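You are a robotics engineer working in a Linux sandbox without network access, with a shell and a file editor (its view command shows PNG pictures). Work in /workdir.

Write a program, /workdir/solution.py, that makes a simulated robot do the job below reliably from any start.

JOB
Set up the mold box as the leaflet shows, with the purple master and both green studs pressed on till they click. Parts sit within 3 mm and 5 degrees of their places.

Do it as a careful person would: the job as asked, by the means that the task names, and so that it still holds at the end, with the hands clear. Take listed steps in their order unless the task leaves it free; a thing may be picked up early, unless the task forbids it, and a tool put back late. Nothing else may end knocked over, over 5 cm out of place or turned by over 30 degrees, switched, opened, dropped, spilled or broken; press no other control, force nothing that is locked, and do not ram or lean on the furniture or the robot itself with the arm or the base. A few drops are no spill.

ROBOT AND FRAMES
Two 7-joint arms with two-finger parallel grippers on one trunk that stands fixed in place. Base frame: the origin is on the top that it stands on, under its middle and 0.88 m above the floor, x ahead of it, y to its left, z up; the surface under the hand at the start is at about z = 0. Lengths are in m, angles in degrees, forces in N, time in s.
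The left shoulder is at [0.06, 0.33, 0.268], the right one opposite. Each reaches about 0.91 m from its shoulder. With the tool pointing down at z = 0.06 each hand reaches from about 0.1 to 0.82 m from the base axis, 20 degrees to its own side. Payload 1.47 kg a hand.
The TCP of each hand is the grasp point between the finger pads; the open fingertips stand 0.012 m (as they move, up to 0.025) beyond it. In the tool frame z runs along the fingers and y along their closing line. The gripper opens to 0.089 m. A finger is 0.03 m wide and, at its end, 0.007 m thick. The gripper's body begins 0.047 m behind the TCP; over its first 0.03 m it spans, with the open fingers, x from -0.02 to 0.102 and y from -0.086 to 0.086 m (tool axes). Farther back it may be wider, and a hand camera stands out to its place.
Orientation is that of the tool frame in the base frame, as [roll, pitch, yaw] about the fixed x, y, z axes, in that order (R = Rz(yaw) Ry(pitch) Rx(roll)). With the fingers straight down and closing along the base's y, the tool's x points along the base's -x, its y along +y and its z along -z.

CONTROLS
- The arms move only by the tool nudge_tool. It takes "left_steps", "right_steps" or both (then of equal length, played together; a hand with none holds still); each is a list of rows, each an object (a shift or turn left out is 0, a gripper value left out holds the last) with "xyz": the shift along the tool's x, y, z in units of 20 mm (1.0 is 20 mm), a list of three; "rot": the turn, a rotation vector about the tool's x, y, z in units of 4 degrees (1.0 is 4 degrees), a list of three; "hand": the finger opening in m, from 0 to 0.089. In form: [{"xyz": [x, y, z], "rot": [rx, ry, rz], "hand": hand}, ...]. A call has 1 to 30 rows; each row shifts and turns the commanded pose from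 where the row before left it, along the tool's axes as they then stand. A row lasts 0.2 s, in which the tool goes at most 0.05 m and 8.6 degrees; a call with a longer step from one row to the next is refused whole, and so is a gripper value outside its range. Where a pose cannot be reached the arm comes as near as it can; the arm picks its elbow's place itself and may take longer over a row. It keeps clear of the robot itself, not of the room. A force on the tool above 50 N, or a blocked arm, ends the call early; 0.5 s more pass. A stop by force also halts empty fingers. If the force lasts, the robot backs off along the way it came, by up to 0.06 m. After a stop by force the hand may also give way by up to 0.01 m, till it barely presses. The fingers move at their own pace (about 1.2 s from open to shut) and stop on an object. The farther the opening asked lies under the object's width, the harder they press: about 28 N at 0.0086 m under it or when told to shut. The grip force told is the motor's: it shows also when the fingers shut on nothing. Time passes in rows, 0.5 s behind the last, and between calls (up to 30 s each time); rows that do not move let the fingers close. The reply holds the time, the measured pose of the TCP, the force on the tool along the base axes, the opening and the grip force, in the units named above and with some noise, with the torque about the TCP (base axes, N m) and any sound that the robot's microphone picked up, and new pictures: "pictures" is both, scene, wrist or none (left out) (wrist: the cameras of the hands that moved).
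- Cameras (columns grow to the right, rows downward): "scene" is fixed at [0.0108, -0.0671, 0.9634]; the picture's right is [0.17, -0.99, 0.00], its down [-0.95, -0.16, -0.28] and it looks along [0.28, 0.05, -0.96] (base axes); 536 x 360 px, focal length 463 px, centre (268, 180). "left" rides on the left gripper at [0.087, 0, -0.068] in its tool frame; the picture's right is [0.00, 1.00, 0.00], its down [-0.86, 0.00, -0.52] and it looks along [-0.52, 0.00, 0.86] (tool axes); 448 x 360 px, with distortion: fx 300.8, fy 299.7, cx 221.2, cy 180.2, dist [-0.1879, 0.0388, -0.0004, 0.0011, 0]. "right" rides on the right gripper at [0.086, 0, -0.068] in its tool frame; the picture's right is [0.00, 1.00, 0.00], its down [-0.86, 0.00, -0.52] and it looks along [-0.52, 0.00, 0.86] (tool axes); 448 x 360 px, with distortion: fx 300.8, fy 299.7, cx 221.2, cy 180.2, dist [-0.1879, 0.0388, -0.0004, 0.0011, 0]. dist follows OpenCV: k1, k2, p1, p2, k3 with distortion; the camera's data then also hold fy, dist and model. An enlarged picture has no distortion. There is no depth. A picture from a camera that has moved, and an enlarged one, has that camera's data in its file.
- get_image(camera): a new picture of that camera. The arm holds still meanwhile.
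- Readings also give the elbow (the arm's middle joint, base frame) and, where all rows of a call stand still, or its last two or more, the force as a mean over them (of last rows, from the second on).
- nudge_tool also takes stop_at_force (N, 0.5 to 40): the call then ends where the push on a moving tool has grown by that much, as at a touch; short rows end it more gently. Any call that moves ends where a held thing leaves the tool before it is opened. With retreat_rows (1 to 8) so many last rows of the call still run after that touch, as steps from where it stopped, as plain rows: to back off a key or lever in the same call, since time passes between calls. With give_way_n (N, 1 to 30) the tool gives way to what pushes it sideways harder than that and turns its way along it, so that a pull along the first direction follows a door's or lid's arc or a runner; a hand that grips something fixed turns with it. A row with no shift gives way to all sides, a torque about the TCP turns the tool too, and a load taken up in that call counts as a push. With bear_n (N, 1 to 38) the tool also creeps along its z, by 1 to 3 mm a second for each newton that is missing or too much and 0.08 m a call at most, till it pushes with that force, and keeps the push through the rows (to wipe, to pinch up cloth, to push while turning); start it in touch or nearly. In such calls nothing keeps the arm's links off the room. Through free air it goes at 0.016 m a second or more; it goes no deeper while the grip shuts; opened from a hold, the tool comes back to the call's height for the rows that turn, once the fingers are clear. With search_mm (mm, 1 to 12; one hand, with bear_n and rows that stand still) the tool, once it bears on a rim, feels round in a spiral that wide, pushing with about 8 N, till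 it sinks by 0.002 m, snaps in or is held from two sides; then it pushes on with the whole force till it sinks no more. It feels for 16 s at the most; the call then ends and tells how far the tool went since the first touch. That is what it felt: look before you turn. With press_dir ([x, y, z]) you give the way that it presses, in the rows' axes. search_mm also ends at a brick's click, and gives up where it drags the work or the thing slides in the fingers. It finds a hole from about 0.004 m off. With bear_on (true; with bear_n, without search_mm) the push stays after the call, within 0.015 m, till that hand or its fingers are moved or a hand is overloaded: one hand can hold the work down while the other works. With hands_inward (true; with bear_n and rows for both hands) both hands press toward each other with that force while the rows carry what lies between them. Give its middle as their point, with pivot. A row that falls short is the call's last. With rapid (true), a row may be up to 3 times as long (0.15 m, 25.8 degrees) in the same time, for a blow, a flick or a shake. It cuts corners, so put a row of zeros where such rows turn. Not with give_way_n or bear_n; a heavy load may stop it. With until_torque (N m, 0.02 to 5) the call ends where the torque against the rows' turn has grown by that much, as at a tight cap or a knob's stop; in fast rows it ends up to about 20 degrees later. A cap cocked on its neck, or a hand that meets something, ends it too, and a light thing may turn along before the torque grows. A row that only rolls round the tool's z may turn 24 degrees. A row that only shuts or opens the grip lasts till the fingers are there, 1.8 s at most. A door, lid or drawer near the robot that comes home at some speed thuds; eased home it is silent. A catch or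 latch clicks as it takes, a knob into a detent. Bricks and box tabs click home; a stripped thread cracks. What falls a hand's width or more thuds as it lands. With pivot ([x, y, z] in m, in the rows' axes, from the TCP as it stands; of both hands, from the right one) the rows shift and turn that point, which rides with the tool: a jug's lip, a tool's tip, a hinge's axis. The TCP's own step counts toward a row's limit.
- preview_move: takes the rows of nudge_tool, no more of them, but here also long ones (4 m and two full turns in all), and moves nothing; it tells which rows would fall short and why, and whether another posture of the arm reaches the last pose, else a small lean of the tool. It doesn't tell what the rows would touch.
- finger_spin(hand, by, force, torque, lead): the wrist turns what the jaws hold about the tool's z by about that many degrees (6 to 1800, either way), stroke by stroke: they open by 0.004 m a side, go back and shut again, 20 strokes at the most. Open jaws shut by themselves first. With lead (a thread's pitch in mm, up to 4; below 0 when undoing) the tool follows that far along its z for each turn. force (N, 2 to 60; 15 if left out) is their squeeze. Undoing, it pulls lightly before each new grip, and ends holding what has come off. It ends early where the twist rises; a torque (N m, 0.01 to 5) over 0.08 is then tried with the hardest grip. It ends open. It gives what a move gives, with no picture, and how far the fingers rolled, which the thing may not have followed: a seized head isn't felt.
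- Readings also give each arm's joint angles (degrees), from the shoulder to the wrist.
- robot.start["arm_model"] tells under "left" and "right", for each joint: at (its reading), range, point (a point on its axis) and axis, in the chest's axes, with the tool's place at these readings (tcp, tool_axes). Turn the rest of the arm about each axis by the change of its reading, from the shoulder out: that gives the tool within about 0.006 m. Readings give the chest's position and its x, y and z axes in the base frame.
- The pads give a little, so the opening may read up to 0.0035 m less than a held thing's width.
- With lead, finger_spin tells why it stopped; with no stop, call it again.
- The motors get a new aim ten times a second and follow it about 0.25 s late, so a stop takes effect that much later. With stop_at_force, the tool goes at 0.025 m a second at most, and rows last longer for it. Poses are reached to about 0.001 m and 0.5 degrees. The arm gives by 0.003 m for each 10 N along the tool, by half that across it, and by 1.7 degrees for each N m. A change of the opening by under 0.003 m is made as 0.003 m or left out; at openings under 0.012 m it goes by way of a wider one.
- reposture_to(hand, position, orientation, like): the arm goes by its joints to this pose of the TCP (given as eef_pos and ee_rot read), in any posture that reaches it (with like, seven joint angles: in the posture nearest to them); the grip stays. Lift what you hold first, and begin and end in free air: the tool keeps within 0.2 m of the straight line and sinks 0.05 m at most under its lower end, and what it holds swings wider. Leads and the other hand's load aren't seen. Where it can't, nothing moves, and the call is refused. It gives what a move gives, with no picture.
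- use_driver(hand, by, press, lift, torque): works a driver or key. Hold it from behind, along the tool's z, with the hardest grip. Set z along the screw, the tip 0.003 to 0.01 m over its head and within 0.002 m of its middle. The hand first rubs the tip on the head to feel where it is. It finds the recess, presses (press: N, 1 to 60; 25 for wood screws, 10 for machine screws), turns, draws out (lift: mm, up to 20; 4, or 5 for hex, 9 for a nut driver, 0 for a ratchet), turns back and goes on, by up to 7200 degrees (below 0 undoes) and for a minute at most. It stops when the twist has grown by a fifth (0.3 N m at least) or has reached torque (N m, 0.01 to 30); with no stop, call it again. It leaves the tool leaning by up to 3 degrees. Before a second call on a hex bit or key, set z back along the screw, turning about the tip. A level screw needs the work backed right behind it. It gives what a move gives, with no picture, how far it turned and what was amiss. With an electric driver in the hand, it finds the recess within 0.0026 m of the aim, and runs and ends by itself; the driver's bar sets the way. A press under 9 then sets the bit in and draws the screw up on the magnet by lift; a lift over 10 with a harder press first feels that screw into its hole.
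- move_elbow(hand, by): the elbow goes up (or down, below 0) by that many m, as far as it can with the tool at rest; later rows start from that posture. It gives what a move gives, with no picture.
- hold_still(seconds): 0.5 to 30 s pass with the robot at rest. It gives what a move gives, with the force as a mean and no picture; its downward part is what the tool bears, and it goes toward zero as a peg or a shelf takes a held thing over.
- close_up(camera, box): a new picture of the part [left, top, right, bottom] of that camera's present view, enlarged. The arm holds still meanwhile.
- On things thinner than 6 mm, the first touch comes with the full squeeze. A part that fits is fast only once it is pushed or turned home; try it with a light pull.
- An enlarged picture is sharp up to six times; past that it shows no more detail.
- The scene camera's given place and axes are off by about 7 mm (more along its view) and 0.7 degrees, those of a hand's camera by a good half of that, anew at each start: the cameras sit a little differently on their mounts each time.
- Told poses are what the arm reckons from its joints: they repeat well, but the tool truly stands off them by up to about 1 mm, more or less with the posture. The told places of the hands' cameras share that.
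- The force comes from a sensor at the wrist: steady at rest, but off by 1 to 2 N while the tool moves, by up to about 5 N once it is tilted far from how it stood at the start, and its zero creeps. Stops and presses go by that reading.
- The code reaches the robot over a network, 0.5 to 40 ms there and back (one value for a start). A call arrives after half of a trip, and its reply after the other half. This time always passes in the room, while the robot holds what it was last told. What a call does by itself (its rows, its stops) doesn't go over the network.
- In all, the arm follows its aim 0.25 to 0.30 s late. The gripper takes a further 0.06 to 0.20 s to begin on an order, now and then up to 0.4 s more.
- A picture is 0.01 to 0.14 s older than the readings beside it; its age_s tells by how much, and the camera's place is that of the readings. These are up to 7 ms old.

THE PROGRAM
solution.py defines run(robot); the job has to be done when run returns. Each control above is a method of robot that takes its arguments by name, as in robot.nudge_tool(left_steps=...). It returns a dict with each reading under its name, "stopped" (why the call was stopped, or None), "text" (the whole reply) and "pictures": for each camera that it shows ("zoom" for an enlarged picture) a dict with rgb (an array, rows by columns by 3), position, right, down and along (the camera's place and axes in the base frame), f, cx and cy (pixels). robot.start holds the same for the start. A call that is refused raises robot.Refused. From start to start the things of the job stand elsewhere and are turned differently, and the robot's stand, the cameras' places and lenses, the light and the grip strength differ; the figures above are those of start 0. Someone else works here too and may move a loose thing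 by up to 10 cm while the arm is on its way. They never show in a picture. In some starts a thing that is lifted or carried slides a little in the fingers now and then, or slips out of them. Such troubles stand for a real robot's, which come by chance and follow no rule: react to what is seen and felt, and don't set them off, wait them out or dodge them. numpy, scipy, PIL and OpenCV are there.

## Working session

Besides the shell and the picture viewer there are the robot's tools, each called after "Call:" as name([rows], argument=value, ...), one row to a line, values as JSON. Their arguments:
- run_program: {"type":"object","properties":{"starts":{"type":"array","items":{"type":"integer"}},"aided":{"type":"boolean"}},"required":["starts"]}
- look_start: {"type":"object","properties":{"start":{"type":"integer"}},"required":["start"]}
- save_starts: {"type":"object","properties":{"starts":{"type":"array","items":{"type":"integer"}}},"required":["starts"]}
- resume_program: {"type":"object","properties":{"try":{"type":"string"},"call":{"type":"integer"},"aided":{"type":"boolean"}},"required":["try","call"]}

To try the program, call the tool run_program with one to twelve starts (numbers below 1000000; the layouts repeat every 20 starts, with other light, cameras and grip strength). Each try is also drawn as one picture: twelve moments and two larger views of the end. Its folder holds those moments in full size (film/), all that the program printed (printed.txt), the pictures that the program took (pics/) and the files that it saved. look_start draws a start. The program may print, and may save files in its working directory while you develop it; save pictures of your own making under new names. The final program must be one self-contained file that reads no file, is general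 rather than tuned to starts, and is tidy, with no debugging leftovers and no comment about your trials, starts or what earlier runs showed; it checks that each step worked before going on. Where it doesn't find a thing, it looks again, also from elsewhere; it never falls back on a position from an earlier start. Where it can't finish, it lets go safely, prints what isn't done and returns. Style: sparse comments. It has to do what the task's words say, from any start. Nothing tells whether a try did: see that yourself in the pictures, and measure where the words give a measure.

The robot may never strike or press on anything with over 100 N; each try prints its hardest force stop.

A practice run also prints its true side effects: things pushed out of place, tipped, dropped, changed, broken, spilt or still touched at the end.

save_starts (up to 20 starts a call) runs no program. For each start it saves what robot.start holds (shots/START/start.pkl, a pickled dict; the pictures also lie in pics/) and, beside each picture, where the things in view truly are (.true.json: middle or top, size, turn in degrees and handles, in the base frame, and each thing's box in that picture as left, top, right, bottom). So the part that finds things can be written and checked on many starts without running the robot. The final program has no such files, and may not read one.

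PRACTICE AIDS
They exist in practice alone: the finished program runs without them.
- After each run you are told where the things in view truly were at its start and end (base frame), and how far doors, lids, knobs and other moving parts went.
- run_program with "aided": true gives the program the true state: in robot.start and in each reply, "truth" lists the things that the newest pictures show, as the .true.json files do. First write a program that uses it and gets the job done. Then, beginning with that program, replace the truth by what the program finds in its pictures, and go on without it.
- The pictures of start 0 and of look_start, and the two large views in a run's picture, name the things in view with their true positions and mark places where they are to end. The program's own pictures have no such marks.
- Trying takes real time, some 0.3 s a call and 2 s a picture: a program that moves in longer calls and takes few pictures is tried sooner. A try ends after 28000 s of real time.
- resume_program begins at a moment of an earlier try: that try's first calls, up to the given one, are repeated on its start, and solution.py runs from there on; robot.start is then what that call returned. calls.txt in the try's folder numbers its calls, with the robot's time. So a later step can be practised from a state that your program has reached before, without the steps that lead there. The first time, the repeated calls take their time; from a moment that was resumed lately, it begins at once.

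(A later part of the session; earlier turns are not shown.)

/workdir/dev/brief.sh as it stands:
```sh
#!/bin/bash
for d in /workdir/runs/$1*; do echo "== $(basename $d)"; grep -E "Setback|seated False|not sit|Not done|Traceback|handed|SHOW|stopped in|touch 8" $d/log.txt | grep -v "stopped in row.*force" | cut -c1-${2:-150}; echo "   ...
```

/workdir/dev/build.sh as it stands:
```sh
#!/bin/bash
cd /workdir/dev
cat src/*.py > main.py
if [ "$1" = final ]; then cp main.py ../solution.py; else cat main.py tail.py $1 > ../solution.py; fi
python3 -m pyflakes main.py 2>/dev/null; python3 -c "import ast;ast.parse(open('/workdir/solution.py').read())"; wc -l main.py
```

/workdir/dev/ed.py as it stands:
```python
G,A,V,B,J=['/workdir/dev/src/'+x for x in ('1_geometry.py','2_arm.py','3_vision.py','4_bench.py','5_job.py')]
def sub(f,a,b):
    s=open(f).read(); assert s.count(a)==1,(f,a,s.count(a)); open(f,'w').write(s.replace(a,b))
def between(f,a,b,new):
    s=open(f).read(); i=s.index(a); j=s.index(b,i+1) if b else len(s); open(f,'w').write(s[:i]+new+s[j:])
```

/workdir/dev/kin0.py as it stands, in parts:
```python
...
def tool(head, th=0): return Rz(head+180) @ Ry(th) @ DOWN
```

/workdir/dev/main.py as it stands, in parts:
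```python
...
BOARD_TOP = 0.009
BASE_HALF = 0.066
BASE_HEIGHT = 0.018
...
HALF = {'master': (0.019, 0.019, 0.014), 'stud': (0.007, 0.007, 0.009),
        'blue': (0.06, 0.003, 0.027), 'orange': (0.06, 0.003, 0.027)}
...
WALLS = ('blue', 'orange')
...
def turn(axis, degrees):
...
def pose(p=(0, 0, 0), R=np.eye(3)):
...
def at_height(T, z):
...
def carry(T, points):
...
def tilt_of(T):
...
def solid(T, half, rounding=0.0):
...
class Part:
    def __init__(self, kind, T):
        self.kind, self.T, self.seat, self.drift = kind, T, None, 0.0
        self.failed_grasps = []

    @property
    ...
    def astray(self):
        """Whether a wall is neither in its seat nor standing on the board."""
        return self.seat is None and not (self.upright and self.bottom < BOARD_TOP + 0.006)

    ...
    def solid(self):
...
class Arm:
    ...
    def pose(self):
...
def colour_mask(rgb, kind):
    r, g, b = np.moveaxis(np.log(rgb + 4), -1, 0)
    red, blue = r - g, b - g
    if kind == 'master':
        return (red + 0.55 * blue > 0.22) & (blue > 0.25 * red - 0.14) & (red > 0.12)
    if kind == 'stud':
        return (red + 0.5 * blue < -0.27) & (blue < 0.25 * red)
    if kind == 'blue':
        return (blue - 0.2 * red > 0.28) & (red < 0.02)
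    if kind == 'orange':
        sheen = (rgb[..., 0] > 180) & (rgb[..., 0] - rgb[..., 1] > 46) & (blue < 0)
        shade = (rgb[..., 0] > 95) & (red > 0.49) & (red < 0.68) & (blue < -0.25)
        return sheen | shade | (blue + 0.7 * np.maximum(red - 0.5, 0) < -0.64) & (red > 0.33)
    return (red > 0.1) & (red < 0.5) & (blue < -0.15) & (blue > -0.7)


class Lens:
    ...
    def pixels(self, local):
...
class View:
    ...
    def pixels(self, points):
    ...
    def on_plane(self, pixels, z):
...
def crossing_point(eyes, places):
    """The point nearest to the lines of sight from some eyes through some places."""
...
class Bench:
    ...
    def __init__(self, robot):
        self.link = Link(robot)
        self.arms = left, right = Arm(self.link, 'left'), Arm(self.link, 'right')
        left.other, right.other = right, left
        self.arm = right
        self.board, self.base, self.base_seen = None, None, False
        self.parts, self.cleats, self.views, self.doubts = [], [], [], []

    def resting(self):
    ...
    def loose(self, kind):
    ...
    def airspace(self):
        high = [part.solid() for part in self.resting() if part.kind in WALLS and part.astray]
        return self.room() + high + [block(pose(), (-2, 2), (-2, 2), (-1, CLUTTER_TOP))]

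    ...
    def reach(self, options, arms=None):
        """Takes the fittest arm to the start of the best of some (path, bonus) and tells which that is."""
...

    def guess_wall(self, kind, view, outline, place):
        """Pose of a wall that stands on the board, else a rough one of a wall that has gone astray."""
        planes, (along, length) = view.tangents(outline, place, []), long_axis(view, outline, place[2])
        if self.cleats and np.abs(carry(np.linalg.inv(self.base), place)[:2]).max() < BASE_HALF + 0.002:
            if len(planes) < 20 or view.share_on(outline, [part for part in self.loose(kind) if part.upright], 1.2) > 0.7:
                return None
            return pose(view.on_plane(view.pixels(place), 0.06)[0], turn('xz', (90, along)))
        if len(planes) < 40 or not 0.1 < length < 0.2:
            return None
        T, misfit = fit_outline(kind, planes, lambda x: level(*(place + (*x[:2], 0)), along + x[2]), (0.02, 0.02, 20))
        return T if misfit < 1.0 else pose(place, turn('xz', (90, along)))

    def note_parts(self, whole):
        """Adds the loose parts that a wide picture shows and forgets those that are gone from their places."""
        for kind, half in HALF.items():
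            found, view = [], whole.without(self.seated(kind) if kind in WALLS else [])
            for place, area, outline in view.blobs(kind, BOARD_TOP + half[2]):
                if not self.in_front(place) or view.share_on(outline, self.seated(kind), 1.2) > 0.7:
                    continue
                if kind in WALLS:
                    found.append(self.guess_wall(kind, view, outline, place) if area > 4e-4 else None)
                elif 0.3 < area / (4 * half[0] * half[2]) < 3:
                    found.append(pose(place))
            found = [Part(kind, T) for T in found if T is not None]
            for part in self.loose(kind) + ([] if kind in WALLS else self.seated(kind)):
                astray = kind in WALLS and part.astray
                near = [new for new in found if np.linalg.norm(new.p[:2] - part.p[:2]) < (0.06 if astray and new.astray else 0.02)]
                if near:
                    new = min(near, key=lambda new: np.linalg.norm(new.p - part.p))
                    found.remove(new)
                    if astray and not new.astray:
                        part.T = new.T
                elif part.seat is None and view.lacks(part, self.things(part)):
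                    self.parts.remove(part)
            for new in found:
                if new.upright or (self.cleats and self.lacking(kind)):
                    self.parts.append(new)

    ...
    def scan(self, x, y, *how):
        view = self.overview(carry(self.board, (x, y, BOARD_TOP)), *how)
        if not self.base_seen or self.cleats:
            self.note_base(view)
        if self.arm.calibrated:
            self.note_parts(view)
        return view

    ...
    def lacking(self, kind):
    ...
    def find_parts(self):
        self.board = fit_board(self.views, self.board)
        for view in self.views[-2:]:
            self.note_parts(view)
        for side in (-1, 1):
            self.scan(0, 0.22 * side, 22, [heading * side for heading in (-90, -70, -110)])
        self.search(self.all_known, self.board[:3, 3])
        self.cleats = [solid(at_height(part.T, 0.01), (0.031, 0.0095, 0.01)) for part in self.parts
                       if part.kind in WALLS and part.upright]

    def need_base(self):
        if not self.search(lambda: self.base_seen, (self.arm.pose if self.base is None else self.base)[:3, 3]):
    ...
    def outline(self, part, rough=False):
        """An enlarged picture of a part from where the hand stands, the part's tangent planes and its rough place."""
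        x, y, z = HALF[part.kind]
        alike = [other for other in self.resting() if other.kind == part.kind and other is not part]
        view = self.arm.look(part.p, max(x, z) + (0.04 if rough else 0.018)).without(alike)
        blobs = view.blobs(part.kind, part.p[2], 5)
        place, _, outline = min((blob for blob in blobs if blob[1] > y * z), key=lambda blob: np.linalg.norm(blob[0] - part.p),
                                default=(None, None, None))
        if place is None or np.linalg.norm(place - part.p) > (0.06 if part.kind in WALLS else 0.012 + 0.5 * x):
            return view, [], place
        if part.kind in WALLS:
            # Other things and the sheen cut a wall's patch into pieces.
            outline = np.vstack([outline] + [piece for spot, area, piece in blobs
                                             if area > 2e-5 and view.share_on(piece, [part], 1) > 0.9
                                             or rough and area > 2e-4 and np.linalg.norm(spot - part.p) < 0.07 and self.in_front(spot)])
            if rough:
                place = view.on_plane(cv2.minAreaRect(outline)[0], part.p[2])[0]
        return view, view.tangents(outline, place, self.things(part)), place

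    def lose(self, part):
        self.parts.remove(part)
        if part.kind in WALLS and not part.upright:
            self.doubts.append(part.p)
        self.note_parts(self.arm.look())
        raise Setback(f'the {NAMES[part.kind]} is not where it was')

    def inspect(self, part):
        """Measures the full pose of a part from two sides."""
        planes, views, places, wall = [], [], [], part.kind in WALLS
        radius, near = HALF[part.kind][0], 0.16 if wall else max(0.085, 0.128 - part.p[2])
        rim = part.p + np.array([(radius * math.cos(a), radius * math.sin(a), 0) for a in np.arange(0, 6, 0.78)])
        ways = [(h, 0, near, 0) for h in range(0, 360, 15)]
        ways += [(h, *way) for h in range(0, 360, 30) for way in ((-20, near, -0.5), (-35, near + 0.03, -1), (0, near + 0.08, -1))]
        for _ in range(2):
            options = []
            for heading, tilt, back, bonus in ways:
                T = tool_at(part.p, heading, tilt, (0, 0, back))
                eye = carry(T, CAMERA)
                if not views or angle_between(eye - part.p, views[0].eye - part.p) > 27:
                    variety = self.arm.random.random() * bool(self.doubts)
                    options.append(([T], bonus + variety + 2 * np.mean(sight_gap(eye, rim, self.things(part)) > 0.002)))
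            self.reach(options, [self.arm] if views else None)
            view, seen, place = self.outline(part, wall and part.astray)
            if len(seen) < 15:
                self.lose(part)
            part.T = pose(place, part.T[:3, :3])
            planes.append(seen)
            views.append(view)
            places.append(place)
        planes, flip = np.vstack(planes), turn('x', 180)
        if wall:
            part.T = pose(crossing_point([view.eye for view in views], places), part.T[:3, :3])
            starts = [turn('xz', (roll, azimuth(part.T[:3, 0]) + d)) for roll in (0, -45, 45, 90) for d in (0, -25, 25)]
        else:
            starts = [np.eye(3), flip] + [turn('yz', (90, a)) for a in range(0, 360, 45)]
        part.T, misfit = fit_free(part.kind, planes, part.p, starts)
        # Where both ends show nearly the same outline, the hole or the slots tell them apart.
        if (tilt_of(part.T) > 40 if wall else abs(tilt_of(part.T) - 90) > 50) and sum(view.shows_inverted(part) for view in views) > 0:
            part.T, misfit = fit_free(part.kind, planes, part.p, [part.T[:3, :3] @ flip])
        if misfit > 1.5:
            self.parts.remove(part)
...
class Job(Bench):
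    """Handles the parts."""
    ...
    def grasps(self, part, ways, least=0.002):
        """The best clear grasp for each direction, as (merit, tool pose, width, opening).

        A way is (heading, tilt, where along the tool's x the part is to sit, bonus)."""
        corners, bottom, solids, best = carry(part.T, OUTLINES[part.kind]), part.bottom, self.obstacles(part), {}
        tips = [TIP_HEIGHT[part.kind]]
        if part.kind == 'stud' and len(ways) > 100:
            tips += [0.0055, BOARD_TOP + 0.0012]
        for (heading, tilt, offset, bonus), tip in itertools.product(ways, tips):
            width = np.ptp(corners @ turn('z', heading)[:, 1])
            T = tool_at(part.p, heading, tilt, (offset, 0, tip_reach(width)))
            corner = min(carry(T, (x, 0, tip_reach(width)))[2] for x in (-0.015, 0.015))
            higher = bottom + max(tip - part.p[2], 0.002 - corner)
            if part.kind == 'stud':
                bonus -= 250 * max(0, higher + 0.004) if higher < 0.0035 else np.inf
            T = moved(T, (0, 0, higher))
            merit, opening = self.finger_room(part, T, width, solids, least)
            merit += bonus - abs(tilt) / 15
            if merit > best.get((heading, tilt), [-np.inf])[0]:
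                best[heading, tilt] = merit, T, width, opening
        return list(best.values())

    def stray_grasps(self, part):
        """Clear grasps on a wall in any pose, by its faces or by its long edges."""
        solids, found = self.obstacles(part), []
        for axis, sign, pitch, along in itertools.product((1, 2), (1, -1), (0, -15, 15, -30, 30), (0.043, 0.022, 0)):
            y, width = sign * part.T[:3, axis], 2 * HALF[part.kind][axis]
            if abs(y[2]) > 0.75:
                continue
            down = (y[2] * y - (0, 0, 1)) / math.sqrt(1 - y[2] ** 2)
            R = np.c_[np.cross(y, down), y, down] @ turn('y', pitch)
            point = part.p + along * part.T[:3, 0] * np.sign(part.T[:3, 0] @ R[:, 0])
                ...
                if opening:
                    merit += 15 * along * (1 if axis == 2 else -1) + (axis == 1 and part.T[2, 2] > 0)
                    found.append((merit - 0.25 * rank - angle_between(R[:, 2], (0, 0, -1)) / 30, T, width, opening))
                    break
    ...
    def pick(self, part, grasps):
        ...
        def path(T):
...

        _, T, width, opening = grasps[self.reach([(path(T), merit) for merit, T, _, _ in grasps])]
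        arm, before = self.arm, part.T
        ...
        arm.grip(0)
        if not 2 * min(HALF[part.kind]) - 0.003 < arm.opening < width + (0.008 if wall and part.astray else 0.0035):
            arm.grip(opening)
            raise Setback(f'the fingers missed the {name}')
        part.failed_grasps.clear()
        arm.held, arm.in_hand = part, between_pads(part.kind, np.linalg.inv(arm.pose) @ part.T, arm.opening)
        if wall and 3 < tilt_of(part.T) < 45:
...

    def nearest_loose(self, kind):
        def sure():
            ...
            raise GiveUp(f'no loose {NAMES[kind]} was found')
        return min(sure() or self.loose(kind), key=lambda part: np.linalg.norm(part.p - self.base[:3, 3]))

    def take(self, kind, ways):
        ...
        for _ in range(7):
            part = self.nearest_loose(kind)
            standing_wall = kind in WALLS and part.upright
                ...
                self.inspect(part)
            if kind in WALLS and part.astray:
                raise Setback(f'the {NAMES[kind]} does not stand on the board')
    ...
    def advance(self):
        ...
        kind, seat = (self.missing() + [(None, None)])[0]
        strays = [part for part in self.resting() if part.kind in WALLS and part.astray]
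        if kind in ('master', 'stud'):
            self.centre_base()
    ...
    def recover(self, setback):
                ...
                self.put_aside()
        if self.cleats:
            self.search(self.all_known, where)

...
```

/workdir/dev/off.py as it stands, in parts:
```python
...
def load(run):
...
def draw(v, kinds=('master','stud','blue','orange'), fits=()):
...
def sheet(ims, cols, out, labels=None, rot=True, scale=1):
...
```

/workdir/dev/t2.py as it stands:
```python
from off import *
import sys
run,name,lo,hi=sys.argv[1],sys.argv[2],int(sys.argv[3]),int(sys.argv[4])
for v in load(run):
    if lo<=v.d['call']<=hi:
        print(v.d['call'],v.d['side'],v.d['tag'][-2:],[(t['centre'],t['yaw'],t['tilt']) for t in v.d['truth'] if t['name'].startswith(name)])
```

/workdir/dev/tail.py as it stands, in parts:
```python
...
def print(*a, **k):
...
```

View /workdir/v/a.png

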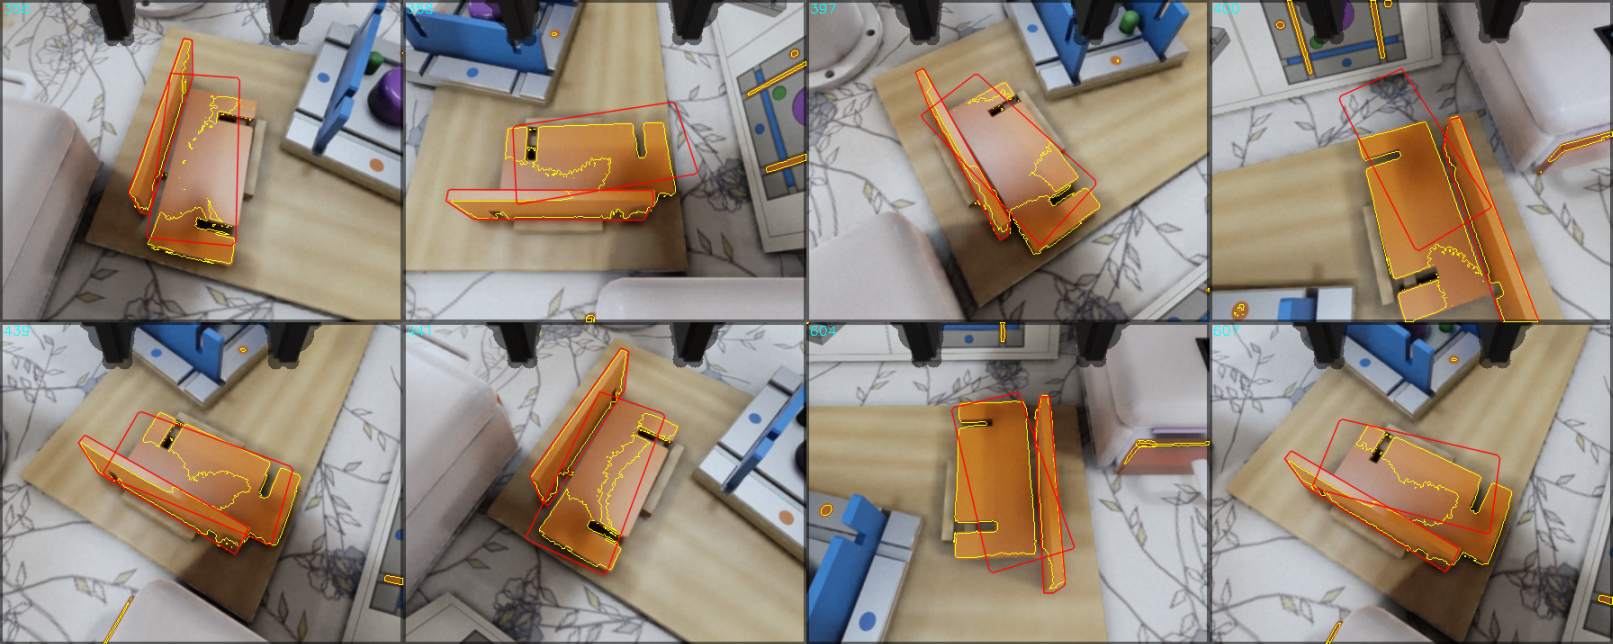

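```bash
cd /workdir/dev; python3 - <<'E'
import sys; sys.path.insert(0,'/workdir/dev')
from off import *
vs=load('029_start44'); b=[v for v in vs if v.d['tag'][-2]=='inspect' and v.d['call']>350]
T=pose((0.269,-0.229,0.026),turn('z',2))
for v in [b[0],b[2],b[4],b[5]]:
    pts=carry(T,[(x,y,0) for x in (-0.05,-0.03,-0.015,0,0.02) for y in (0.0,0.018)])
    px=v.pixels(pts).astype(int); c=v.rgb[px[:,1],px[:,0]]; l=np.log(c+4)
    print(v.d['call'],[(int(a[0]),round(float(q[0]-q[1]),2),round(float(q[2]-q[1]),2)) for a,q in zip(c,l)])
    pts=carry(T,[(x,y,-0.017) for x in (-0.1,-0.085) for y in (0.0,0.04)])
    px=v.pixels(pts).astype(int).clip(0,350); c=v.rgb[px[:,1],px[:,0]]; l=np.log(c+4)
    print('  wood',[(int(a[0]),round(float(q[0]-q[1]),2),round(float(q[2]-q[1]),2)) for a,q in zip(c,l)])
E
python3 - <<'E'
import re
s=open('/workdir/dev/t15.py').read()
s=re.sub(r"    return \(red>.*","    return (red>0.19)&(red<0.68)&(blue<-0.03)&(blue>-1.15*red)&(rgb[...,0]>130)",s,1)
open('/workdir/dev/t15.py','w').write(s)
E
python3 t15.py
```

```text
356 [(183, 0.31, -0.31), (198, 0.25, -0.26), (187, 0.25, -0.21), (200, 0.18, -0.17), (189, 0.22, -0.15), (201, 0.13, -0.11), (191, 0.19, -0.12), (202, 0.12, -0.07), (175, 0.27, -0.17), (202, 0.11, -0.08)]
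  wood [(179, 0.09, -0.22), (173, 0.06, -0.19), (177, 0.08, -0.18), (175, 0.07, -0.15)]
397 [(194, 0.24, -0.2), (205, 0.25, -0.29), (195, 0.18, -0.12), (206, 0.22, -0.23), (200, 0.15, -0.08), (204, 0.2, -0.21), (194, 0.19, -0.11), (204, 0.22, -0.23), (174, 0.32, -0.21), (199, 0.31, -0.35)]
  wood [(163, 0.14, -0.3), (172, 0.09, -0.2), (172, 0.12, -0.22), (177, 0.07, -0.17)]
439 [(186, 0.28, -0.24), (199, 0.29, -0.39), (182, 0.27, -0.24), (201, 0.31, -0.4), (185, 0.3, -0.3), (200, 0.32, -0.44), (181, 0.36, -0.36), (199, 0.33, -0.52), (170, 0.44, -0.52), (194, 0.38, -0.68)]
  wood [(179, 0.09, -0.21), (175, 0.08, -0.18), (176, 0.08, -0.18), (173, 0.07, -0.18)]
441 [(184, 0.36, -0.4), (196, 0.27, -0.36), (180, 0.34, -0.36), (198, 0.23, -0.27), (184, 0.31, -0.31), (199, 0.21, -0.2), (186, 0.29, -0.29), (201, 0.18, -0.16), (182, 0.31, -0.29), (198, 0.18, -0.15)]
  wood [(177, 0.09, -0.22), (177, 0.07, -0.18), (177, 0.08, -0.17), (176, 0.07, -0.16)]
1050 [(812, '023_start22', 145), (748, '024_start55', 134), (369, '024_start55', 189), (355, '023_start35', 271), (348, '024_start41', 758), (345, '026_start20', 322), (345, '024_start55', 327), (302, '024_start41', 1130), (302, '020_start7', 336), (297, '023_start22', 296), (296, '023_start35', 327), (288, '020_start3', 444)]
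[2975181 2870699]<stdin>:3: DeprecationWarning: 'count' is passed as positional argument
```

View /workdir/v/a.png

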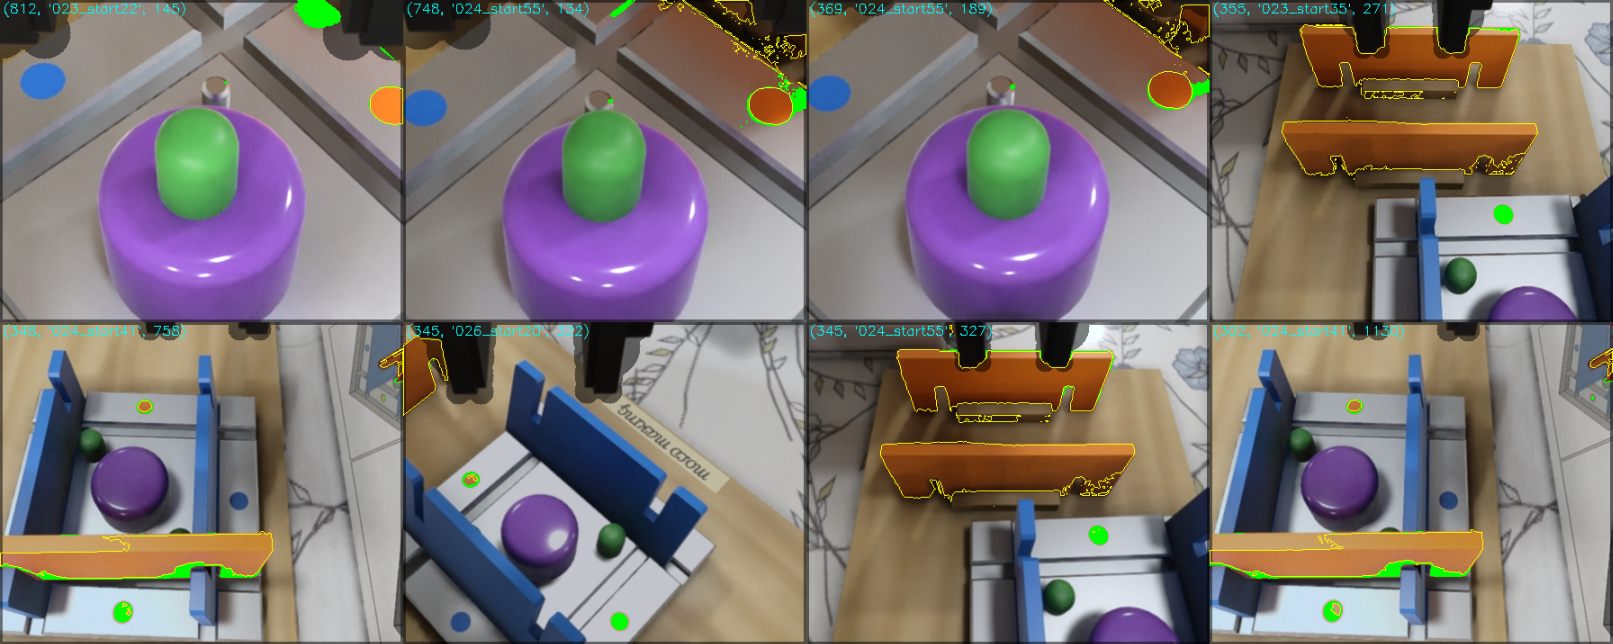

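```bash
cd /workdir/dev; sed -i 's/(red>0.19)/(red>0.14)/; s/-1.15\*red/-1.3*red/; s/(rgb\[...,0\]>130)/(rgb[...,0]>150)/' t15.py; python3 t15.py; cat > e.py <<'E'
from ed import *
sub(V,'''        return sheen | shade |''','''        glare = (rgb[..., 0] > 150) & (red > 0.14) & (blue < -0.03) & (blue > -1.3 * red)
        return sheen | glare | shade |''')
E
python3 e.py; ./build.sh; python3 t16.py
```

```text
1050 [(569, '026_start20', 322), (499, '023_start22', 145), (463, '024_start41', 758), (429, '020_start18', 228), (404, '024_start41', 1130), (403, '024_start53', 355), (379, '020_start18', 232), (369, '020_start18', 111), (349, '023_start35', 327), (343, '020_start7', 336), (341, '023_start22', 296), (341, '020_start18', 107)]
[2971620 2870699]
1652 main.py
s/020_start3 349 g [0.4  0.34 0.28 2.04]
/023_start25 294 g [0.48 2.13 0.12 1.47]
/023_start31 259 g [0.28 0.5  0.16 1.83]
/023_start31 312 g [2.04 8.21 0.36 0.28]
/023_start37 332 g [0.25 1.91 0.34 2.84]
111
[[0.2596 1.1308 0.2671 1.1896]
 [0.9695 2.2491 0.9655 2.3467]
 [2.0363 8.2146 1.263  5.2098]]
```

View /workdir/v/a.png

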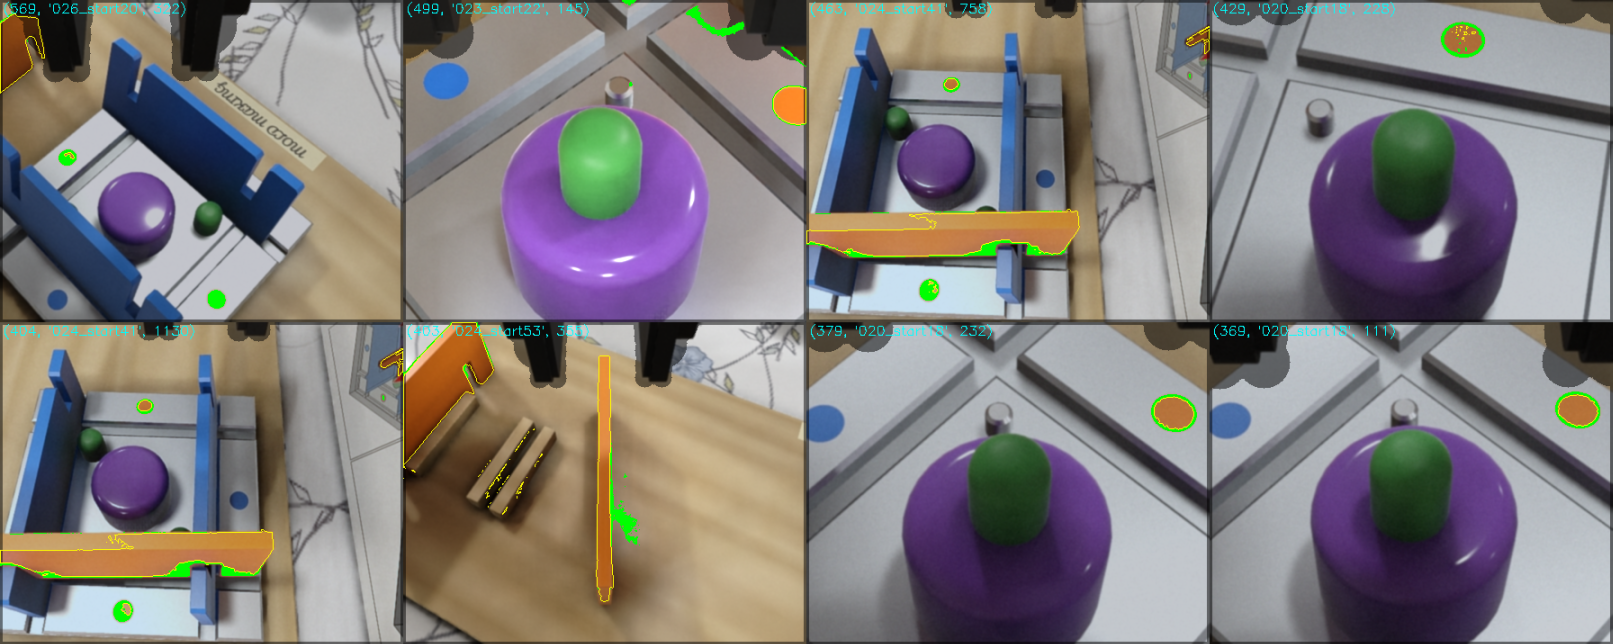

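```bash
cd /workdir/dev; sed -i 's/(blue > -1.3 \* red)/(blue > -1.15 * red)/' src/3_vision.py; ./build.sh; cat > t17.py <<'E'
from off import *
import main, glob, types, sys
TN={'master':'paperweight master','stud':'locating stud','blue':'blue wall','orange':'orange wall'}
def bench(vs):
    v=vs[0]; it=iter(vs)
    b=Job.__new__(Job); b.board,b.base,b.doubts=v.d['board'],v.d['base'],[]
    first=[Part(k,T) for k,T,s in SURVEY]
    b.cleats=[solid(at_height(p.T,0.01),(0.031,0.0095,0.01)) for p in first if p.kind in WALLS and p.upright]
    b.arm=types.SimpleNamespace(look=lambda *a:next(it,vs[-1]),held=None,random=np.random.default_rng(0)); b.arms=[b.arm]; b.parts=[]
    b.reach=lambda *a:0
    for k,T,s in v.d['parts']:
        p=Part(k,T); p.seat=s; b.parts.append(p)
    return b
_ff=main.fit_free
def ff(*a):
    r=_ff(*a); LAST[:]=r; return r
main.fit_free=ff; LAST=[None,None]
for d in sorted(sum([glob.glob('/workdir/runs/%s*'%a) for a in sys.argv[2:]],[])):
    vs=load(d.split('/')[-1]); SURVEY=next((v.d['parts'] for v in vs if v.d['tag'][-2] in('inspect','refine')),[])
    i=0
    while i<len(vs)-1:
        if vs[i].d['tag'][-2]=='inspect'==vs[i+1].d['tag'][-2]:
            b=bench(vs[i:i+2]); v=vs[i]
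            p=min(b.parts,key=lambda p:np.linalg.norm(np.cross(p.p-v.tool[:3,3],v.tool[:3,2])))
            i+=1
            if (p.kind in WALLS)==(sys.argv[1]=='walls'):
                LAST[:]=None,None
                try: b.inspect(p); res='ok'
                except Setback as e: res=str(e)[:12]
                t=min([t for t in v.d['truth'] if t['name']==TN[p.kind]],key=lambda t:np.linalg.norm(p.p-t['centre']))
                print(d[-11:],v.d['call'],p.kind,res,'%.2f'%(LAST[1] or -1),((p.p-t['centre'])*1000).round(),'tilt %.0f/%d'%(tilt_of(p.T),t['tilt']),'z',t['centre'][2])
        i+=1
E
python3 t17.py walls 020 023 024_start40 024_start53 025 028 029 | awk '{k=$1" "$3" "$NF; if (c[k]++<7) print}'
```

```text
1652 main.py
020_start14 297 blue ok 0.82 [ 1. -0. -0.] tilt 0/0 z 0.054
/020_start7 213 blue ok 1.04 [-1. -0.  0.] tilt 0/0 z 0.036
/020_start7 279 orange ok 0.79 [-0. -1.  0.] tilt 0/0 z 0.036
024_start53 246 blue ok 0.90 [1. 1. 0.] tilt 14/14 z 0.048
025_start20 285 orange ok 1.06 [-1. -1.  1.] tilt 16/15 z 0.062
025_start20 343 orange ok 0.76 [0. 1. 2.] tilt 17/15 z 0.062
025_start20 370 blue ok 0.26 [1. 1. 1.] tilt 122/121 z 0.017
025_start20 374 blue ok 0.12 [1. 1. 1.] tilt 121/121 z 0.017
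025_start20 378 blue ok 0.18 [1. 1. 0.] tilt 121/121 z 0.017
025_start20 383 blue ok 0.13 [1. 1. 0.] tilt 121/121 z 0.017
025_start20 387 blue ok 0.11 [1. 1. 0.] tilt 121/121 z 0.017
025_start20 391 blue ok 0.17 [1. 1. 0.] tilt 121/121 z 0.017
025_start20 395 blue ok 0.16 [ 0.  1. -0.] tilt 121/121 z 0.017
028_start20 285 orange ok 1.14 [-1. -1. -0.] tilt 0/0 z 0.075
028_start20 331 orange ok 0.41 [-0.  1. -1.] tilt 86/86 z 0.035
028_start20 371 blue ok 1.07 [-1.  1.  0.] tilt 16/14 z 0.048
028_start20 392 blue ok 0.36 [-1.  0.  0.] tilt 12/14 z 0.048
028_start20 524 orange ok 0.46 [-0.  3.  0.] tilt 90/90 z 0.012
028_start20 587 orange ok 0.37 [ 0. -0.  0.] tilt 90/90 z 0.078
029_start44 356 orange ok 0.99 [-0. -1.  1.] tilt 90/90 z 0.023
029_start44 397 orange ok 0.65 [ 0. -1. -3.] tilt 90/90 z 0.023
029_start44 439 orange ok 0.79 [-0. -1. -2.] tilt 90/90 z 0.023
029_start44 479 orange ok 1.08 [ 0. -0. -4.] tilt 90/90 z 0.023
029_start44 521 orange ok 0.84 [-1. -0.  1.] tilt 90/90 z 0.023
029_start44 563 orange ok 0.78 [ 1.  0. -5.] tilt 90/90 z 0.023
029_start44 604 orange ok 0.38 [ 1.  0. -2.] tilt 90/90 z 0.023
```

```bash
cd /workdir/runs; sed -n '/^186 /,/^194 /p;/^204 /,/^211 /p' 029_start49/moves.txt | cut -c1-200; cd ../dev; for s in 42:176 43:148 47:119 50:117; do python3 t2.py 029_start${s%:*} locating $((${s#*:}+3)) $((${s#*:}+12)) | tail -1; done; python3 - <<'E'
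import sys; sys.path.insert(0,'/workdir/dev')
from off import *
ims=[];lab=[]
for s,c in ((42,176),(43,148),(47,119),(50,117),(49,180),(49,200),(49,212)):
    v=[v for v in load('029_start%d'%s) if v.d['tag'][-2]=='inspect' and v.d['call']>c][0]
    ims.append(draw(v,('stud',))); lab.append('%d %d'%(s,v.d['call']))
v=[v for v in load('029_start49') if v.d['tag'][-2]=='scan' and v.d['call']>172][-1]; ims.append(draw(v,('stud',))); lab.append('49')
sheet(ims,4,'/workdir/v/a.png',lab,scale=0.9)
E
```

```text
188 right ['inspect', 'outline'] [([0.213, 0.051, 0.016], 148.0, 90), ([0.213, -0.081, 0.037], 41.0, 58)]
160 left ['inspect', 'lose'] [([0.256, 0.334, 0.016], 160.0, 93), ([0.176, 0.062, 0.039], 34.0, 29)]
131 right ['inspect', 'lose'] [([0.163, 0.195, 0.007], -111.0, 90), ([0.254, 0.03, 0.032], 92.0, 92)]
129 right ['inspect', 'lose'] [([0.137, 0.149, 0.007], -114.0, 90), ([0.209, 0.036, 0.037], -99.0, 0)]
```

View /workdir/v/a.png

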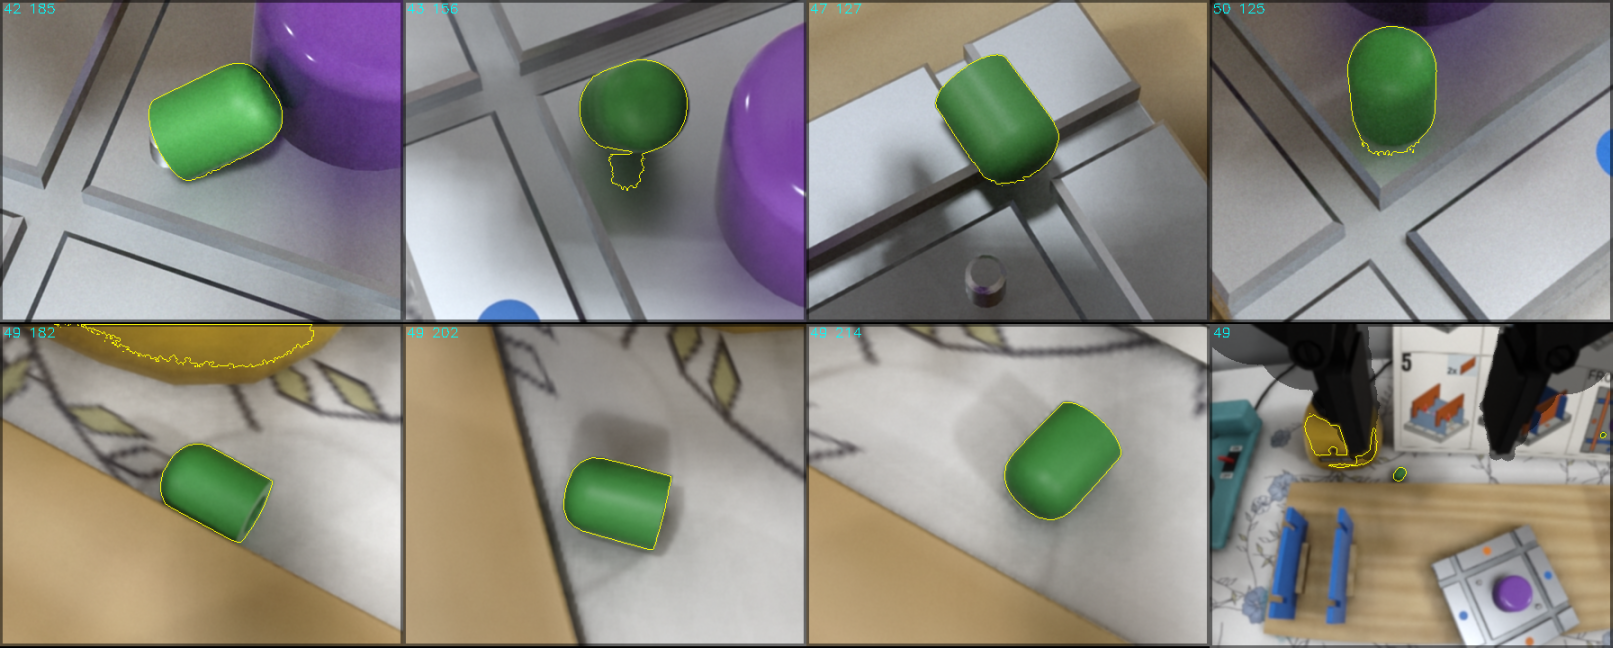

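```bash
cd /workdir/runs; awk '($1>=188 && $1<=193) || ($1>=207 && $1<=211)' 029_start49/moves.txt | sed 's/\[\([-0-9., ]*\)\] \[\([-0-9., ]*\)\] \[[-0-9., ]*\]/\1 | \2/' | cut -c1-200; cd ../dev; cat sim.py | head -60
```

```text
189 nudge_tool left 0.373, 0.1803, 0.1149 | 179.9, 0.0, -167.8 [0.5, -0.1, 0.4] 0.0261 (1, None) None
190 nudge_tool left 0.3729, 0.1803, 0.0751 | 179.9, 0.0, -167.8 [0.4, 0.1, 0.1] 0.0261 (8, 5) None
191 nudge_tool left 0.3728, 0.1803, 0.0347 | 179.9, 0.0, -167.8 [0.5, -0.1, 0.3] 0.0261 (8, 5) None
192 nudge_tool left 0.3731, 0.1803, 0.0351 | 179.9, 0.1, -167.8 [1.0, -0.1, 0.7] 0.0171 (1, None) None
193 nudge_tool left 0.3726, 0.1801, 0.0787 | 180.0, 0.1, -167.8 [0.2, 0.1, 0.1] 0.0 (8, None) stopped in row 4 (left hand): the held thing left the tool; 
207 nudge_tool left 0.3793, 0.1422, 0.1147 | 180.0, 0.1, -151.5 [0.4, -0.2, 0.0] 0.0273 (1, None) None
208 nudge_tool left 0.3795, 0.1422, 0.0747 | 180.0, 0.1, -151.5 [0.3, 0.0, 0.5] 0.0273 (8, 5) None
209 nudge_tool left 0.38, 0.1421, 0.0351 | -180.0, 0.1, -151.4 [0.3, 0.1, 0.3] 0.0273 (8, 5) None
210 nudge_tool left 0.3811, 0.1416, 0.0381 | -179.9, 0.3, -151.4 [0.3, 0.0, 1.3] 0.0 (1, None) stopped in row 1 (left hand): the held thing left the tool; 
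211 nudge_tool left 0.3813, 0.1416, 0.0381 | -179.8, 0.3, -151.4 [0.1, -0.3, 0.8] 0.0267 (1, None) None
from fake import *
import traceback,time
_slide=slide
def slide2(self,T,step=0.03,stop=None):
    up={2.5:0.03,3:0.007,7:0.005}.get(stop,0.004 if step==0.0015 else 0)
    _slide(self,moved(T,(0,0,up))); return bool(up)
def grip2(self,w):
    if not w:
        j=self.job; p=min(j.parts,key=lambda p:np.linalg.norm(p.p-self.aim[:3,3]-0.02*self.aim[:3,2]))
        w=2*HALF[p.kind][1] if np.linalg.norm(p.p-self.aim[:3,3])<0.06 else 0.008
        if p.kind in WALLS and not p.upright: w=0.054
        if self.other.held: w=0.006
    self.link.readings=dict(self.link.readings); self.link.readings[self.side+'_grip_width']=w
Arm.slide,Arm.grip=slide2,grip2
class V:
    def shows_inverted(s,p): return -1
def outline(self,part): main.TRUE=part.T; v=V(); v.eye=carry(self.arm.aim,CAMERA); return v,np.zeros((20,5)),part.p
Bench.outline=outline; main.fit_free=lambda *a:(main.TRUE,0); Arm.preview=lambda s,p:None
Bench.refine=lambda s,p,*a:0.1; Bench.note_base=lambda *a:{}; Arm.look=lambda *a:None; Bench.measure_base=lambda s:True
def press(self,part): self.lift(self.arm)
Job.press_home=press
LOG=[]
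_lg=Job.let_go
def lg(self,spare):
    p=self.arm.held; _lg(self,spare); LOG.append(p.kind[0]+self.arm.side[0].upper())
Job.let_go=lg
_sd=Job.set_down
def sd(self,*a):
    p=self.arm.held; _sd(self,*a)
    if p.kind not in WALLS:
        t=tilt_of(p.T); t=0 if t<40 else 90 if t<140 else 180
        b=p.bottom; p.T=pose(p.p,turn('yz',(t,azimuth(p.T[:3,2])))); p.T=moved(p.T,(0,0,b-p.bottom))
Job.set_down=sd
def whole(j):
    LOG.clear()
    for a in j.arms: a.job=j
    j.arm=j.arms[1]
    try:
        j.base_seen=True
        for _ in range(20):
            if j.advance(): break
        j.park(j.arm); return 'ok '+' '.join(LOG)
    except (Setback,GiveUp) as e:
        tb=traceback.extract_tb(e.__traceback__); f=e.__traceback__; part=None
        while f: part=f.tb_frame.f_locals.get('part',part); f=f.tb_next
        return 'FAIL %s %s %s %s'%(' '.join(LOG),e,[t.name for t in tb[1:]],part and (part.kind,part.p.round(3),round(tilt_of(part.T)),round(azimuth(part.T[:3,2]))))
def one(n): return n,whole(make(n))
if __name__=='__main__':
    from multiprocessing import Pool
    for r in Pool(2).imap(one,[int(a) for a in sys.argv[1:]] or range(20)): print(*r)
```

```bash
cd /workdir/dev; cat > e.py <<'E'
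from ed import *
sub(G,"        self.failed_grasps = []\n","        self.failed_grasps, self.tries = [], 0\n")
sub(G,"        return self.seat is None and not (self.upright and","        return self.kind in WALLS and self.seat is None and not (self.upright and")
sub(B,"self.board, self.base, self.base_seen = None, None, False","self.board, self.base, self.base_seen, self.surveyed = None, None, False, False")
sub(B,"for part in self.resting() if part.kind in WALLS and part.astray]","for part in self.resting() if part.astray]")
sub(B,'''    def guess_wall(''','''    def over_base(self, point, margin=0.002):
        return self.surveyed and np.abs(carry(np.linalg.inv(self.base), point)[:2]).max() < BASE_HALF + margin

    def guess_wall(''')
sub(B,"if self.cleats and np.abs(carry(np.linalg.inv(self.base), place)[:2]).max() < BASE_HALF + 0.002:","if self.over_base(place):")
sub(B,'''                    found.append(pose(place))
''','''                    higher = view.on_plane(view.pixels(place), place[2] + BASE_HEIGHT)[0]
                    found.append(pose(higher if self.over_base(higher) else place))
''')
sub(B,'''                astray = kind in WALLS and part.astray
''','')
sub(B,"(0.06 if astray and new.astray else 0.02)","(0.06 if part.astray and new.astray else 0.02)")
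sub(B,"if astray and not new.astray:","if part.astray and not new.astray:")
sub(B,"if new.upright or (self.cleats and self.lacking(kind)):","if (new.upright and not self.over_base(new.p)) or (self.surveyed and self.lacking(kind)):")
sub(B,"if not self.base_seen or self.cleats:","if not self.base_seen or self.surveyed:")
sub(B,'''                       if part.kind in WALLS and part.upright]
''','''                       if part.kind in WALLS and part.upright]
        self.surveyed = True
''')
sub(B,"max(x, z) + (0.04 if rough else 0.018)","max(x, z) + (0.035 if rough else 0.018)")
sub(B,"(0.06 if part.kind in WALLS else 0.012 + 0.5 * x)","(0.06 if part.kind in WALLS else 0.012 + 0.5 * x + 0.015 * rough)")
sub(B,"self.outline(part, wall and part.astray)","self.outline(part, rough)")
sub(B,'''        radius, near = HALF''','''        rough = part.astray or (not wall and self.over_base(part.p, 0.02))
        radius, near = HALF''')
sub(B,'''        if wall:
            part.T = pose(crossing_point([view.eye for view in views], places), part.T[:3, :3])
''','''        if rough:
            part.T = pose(crossing_point([view.eye for view in views], places), part.T[:3, :3])
        if wall:
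''')
sub(B,"        if part.kind in WALLS and not part.upright:\n            self.doubts","        if part.astray:\n            self.doubts")
sub(J,"        if self.cleats:\n            self.search","        if self.surveyed:\n            self.search")
sub(J,"if kind in WALLS and part.astray:","if part.astray:")
sub(J,"(0.008 if wall and part.astray else 0.0035)","(0.008 if part.astray else 0.0035)")
sub(J,"        _, T, width, opening = grasps[self.reach(","        part.tries += 1\n        _, T, width, opening = grasps[self.reach(")
sub(J,"        part.failed_grasps.clear()\n","        part.failed_grasps, part.tries = [], 0\n")
sub(J,"        return min(sure() or self.loose(kind), key=lambda part: np.linalg.norm(part.p - self.base[:3, 3]))",
"        return min(sure() or self.loose(kind), key=lambda part: (part.astray, part.tries // 2, np.linalg.norm(part.p - self.base[:3, 3])))")
sub(J,"def nearest_loose(","def next_loose(")
sub(J,"self.nearest_loose(kind)","self.next_loose(kind)")
sub(J,"(0.043, 0.022, 0)):","(0.05, 0.04, 0.022, 0)):")
sub(J,"merit += 15 * along * (1 if axis == 2 else -1)","merit += 15 * min(along, 0.08 - along) * (1 if axis == 2 else -1)")
sub(J,'''        strays = [part for part in self.resting() if part.kind in WALLS and part.astray]
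''','''        # A stray wall that could not be taken waits, while it is not in the way and another one stands ready.
        ready = any(not part.astray for part in self.loose(kind))
        strays = [part for part in self.resting() if part.astray and (not ready or not part.tries or self.over_base(part.p, 0.03))]
''')
sub(J,'''        if part.kind == 'stud' and len(ways) > 100:
            tips += [0.0055, BOARD_TOP + 0.0012]
''','''        if part.kind == 'stud' and not least:
            tips += [0.0055, BOARD_TOP + 0.0012]
''')
E
python3 e.py; sed -i 's/j.base_seen = d\[.board.\], d\[.base.\], d\[.cleats.\], d\[.clicks.\], d\[.doubts.\], True/&; j.surveyed = True/' tail.py; grep -c "j.surveyed" tail.py; grep -n "cleats" fake.py src/*.py | cut -c1-140; ./build.sh; sed -i 's/b.board,b.base,b.doubts=v.d\[.board.\],v.d\[.base.\],\[\]/&; b.surveyed=True/' t17.py;  python3 t17.py small 023 | awk '$NF>0.03' | head -30
```

```text
1
fake.py:34:    j.cleats=[solid(at_height(p.T,0.01),(0.031,0.0095,0.01)) for p in j.parts if p.kind in WALLS]
src/4_bench.py:10:        self.parts, self.cleats, self.views, self.doubts = [], [], [], []
src/4_bench.py:29:        solids = [part.solid() for part in self.resting() if part is not without] + self.cleats
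src/4_bench.py:202:        self.cleats = [solid(at_height(part.T, 0.01), (0.031, 0.0095, 0.01)) for part in self.parts
1661 main.py
023_start20 131 stud ok 0.05 [-1.  1.  0.] tilt 0/0 z 0.064
023_start20 177 stud ok 0.02 [-0. -0.  0.] tilt 0/0 z 0.064
023_start22 139 stud ok 0.08 [-1.  1. -0.] tilt 0/0 z 0.064
023_start22 184 master ok 0.37 [-0.  1.  0.] tilt 0/0 z 0.041
023_start25 112 master ok 0.16 [-0. -0. -0.] tilt 0/0 z 0.041
023_start26 126 master ok 0.08 [-1.  0.  0.] tilt 0/0 z 0.041
023_start26 198 stud ok 0.02 [-0.  0.  0.] tilt 0/0 z 0.064
023_start28 146 master ok 0.08 [-1. -1. -0.] tilt 0/0 z 0.041
023_start28 200 stud ok 0.06 [-1.  1. -0.] tilt 0/0 z 0.064
023_start31 106 stud ok 0.07 [ 0. -1.  0.] tilt 0/0 z 0.064
023_start31 158 master ok 0.27 [ 1.  0. -3.] tilt 180/0 z 0.041
023_start33 120 master ok 0.11 [ 1.  0. -0.] tilt 0/0 z 0.041
023_start33 172 stud ok 0.02 [ 1.  1. -0.] tilt 0/0 z 0.064
023_start35 128 stud ok 0.07 [-1.  1.  0.] tilt 0/0 z 0.064
023_start35 177 master ok 0.39 [1. 0. 0.] tilt 0/0 z 0.041
023_start36 122 master ok 0.18 [ 0.  1. -0.] tilt 0/0 z 0.041
023_start36 200 stud ok 0.04 [-0.  1.  0.] tilt 0/0 z 0.064
023_start37 109 stud ok 0.02 [ 1. -1.  0.] tilt 0/0 z 0.064
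023_start37 162 stud ok 0.01 [ 1. -0. -0.] tilt 0/0 z 0.064
```

```bash
cd /workdir/dev; ./build.sh x_drop.py; cat >> brief.sh <<'E'
E
echo ok
```

```text
1661 main.py
ok
```

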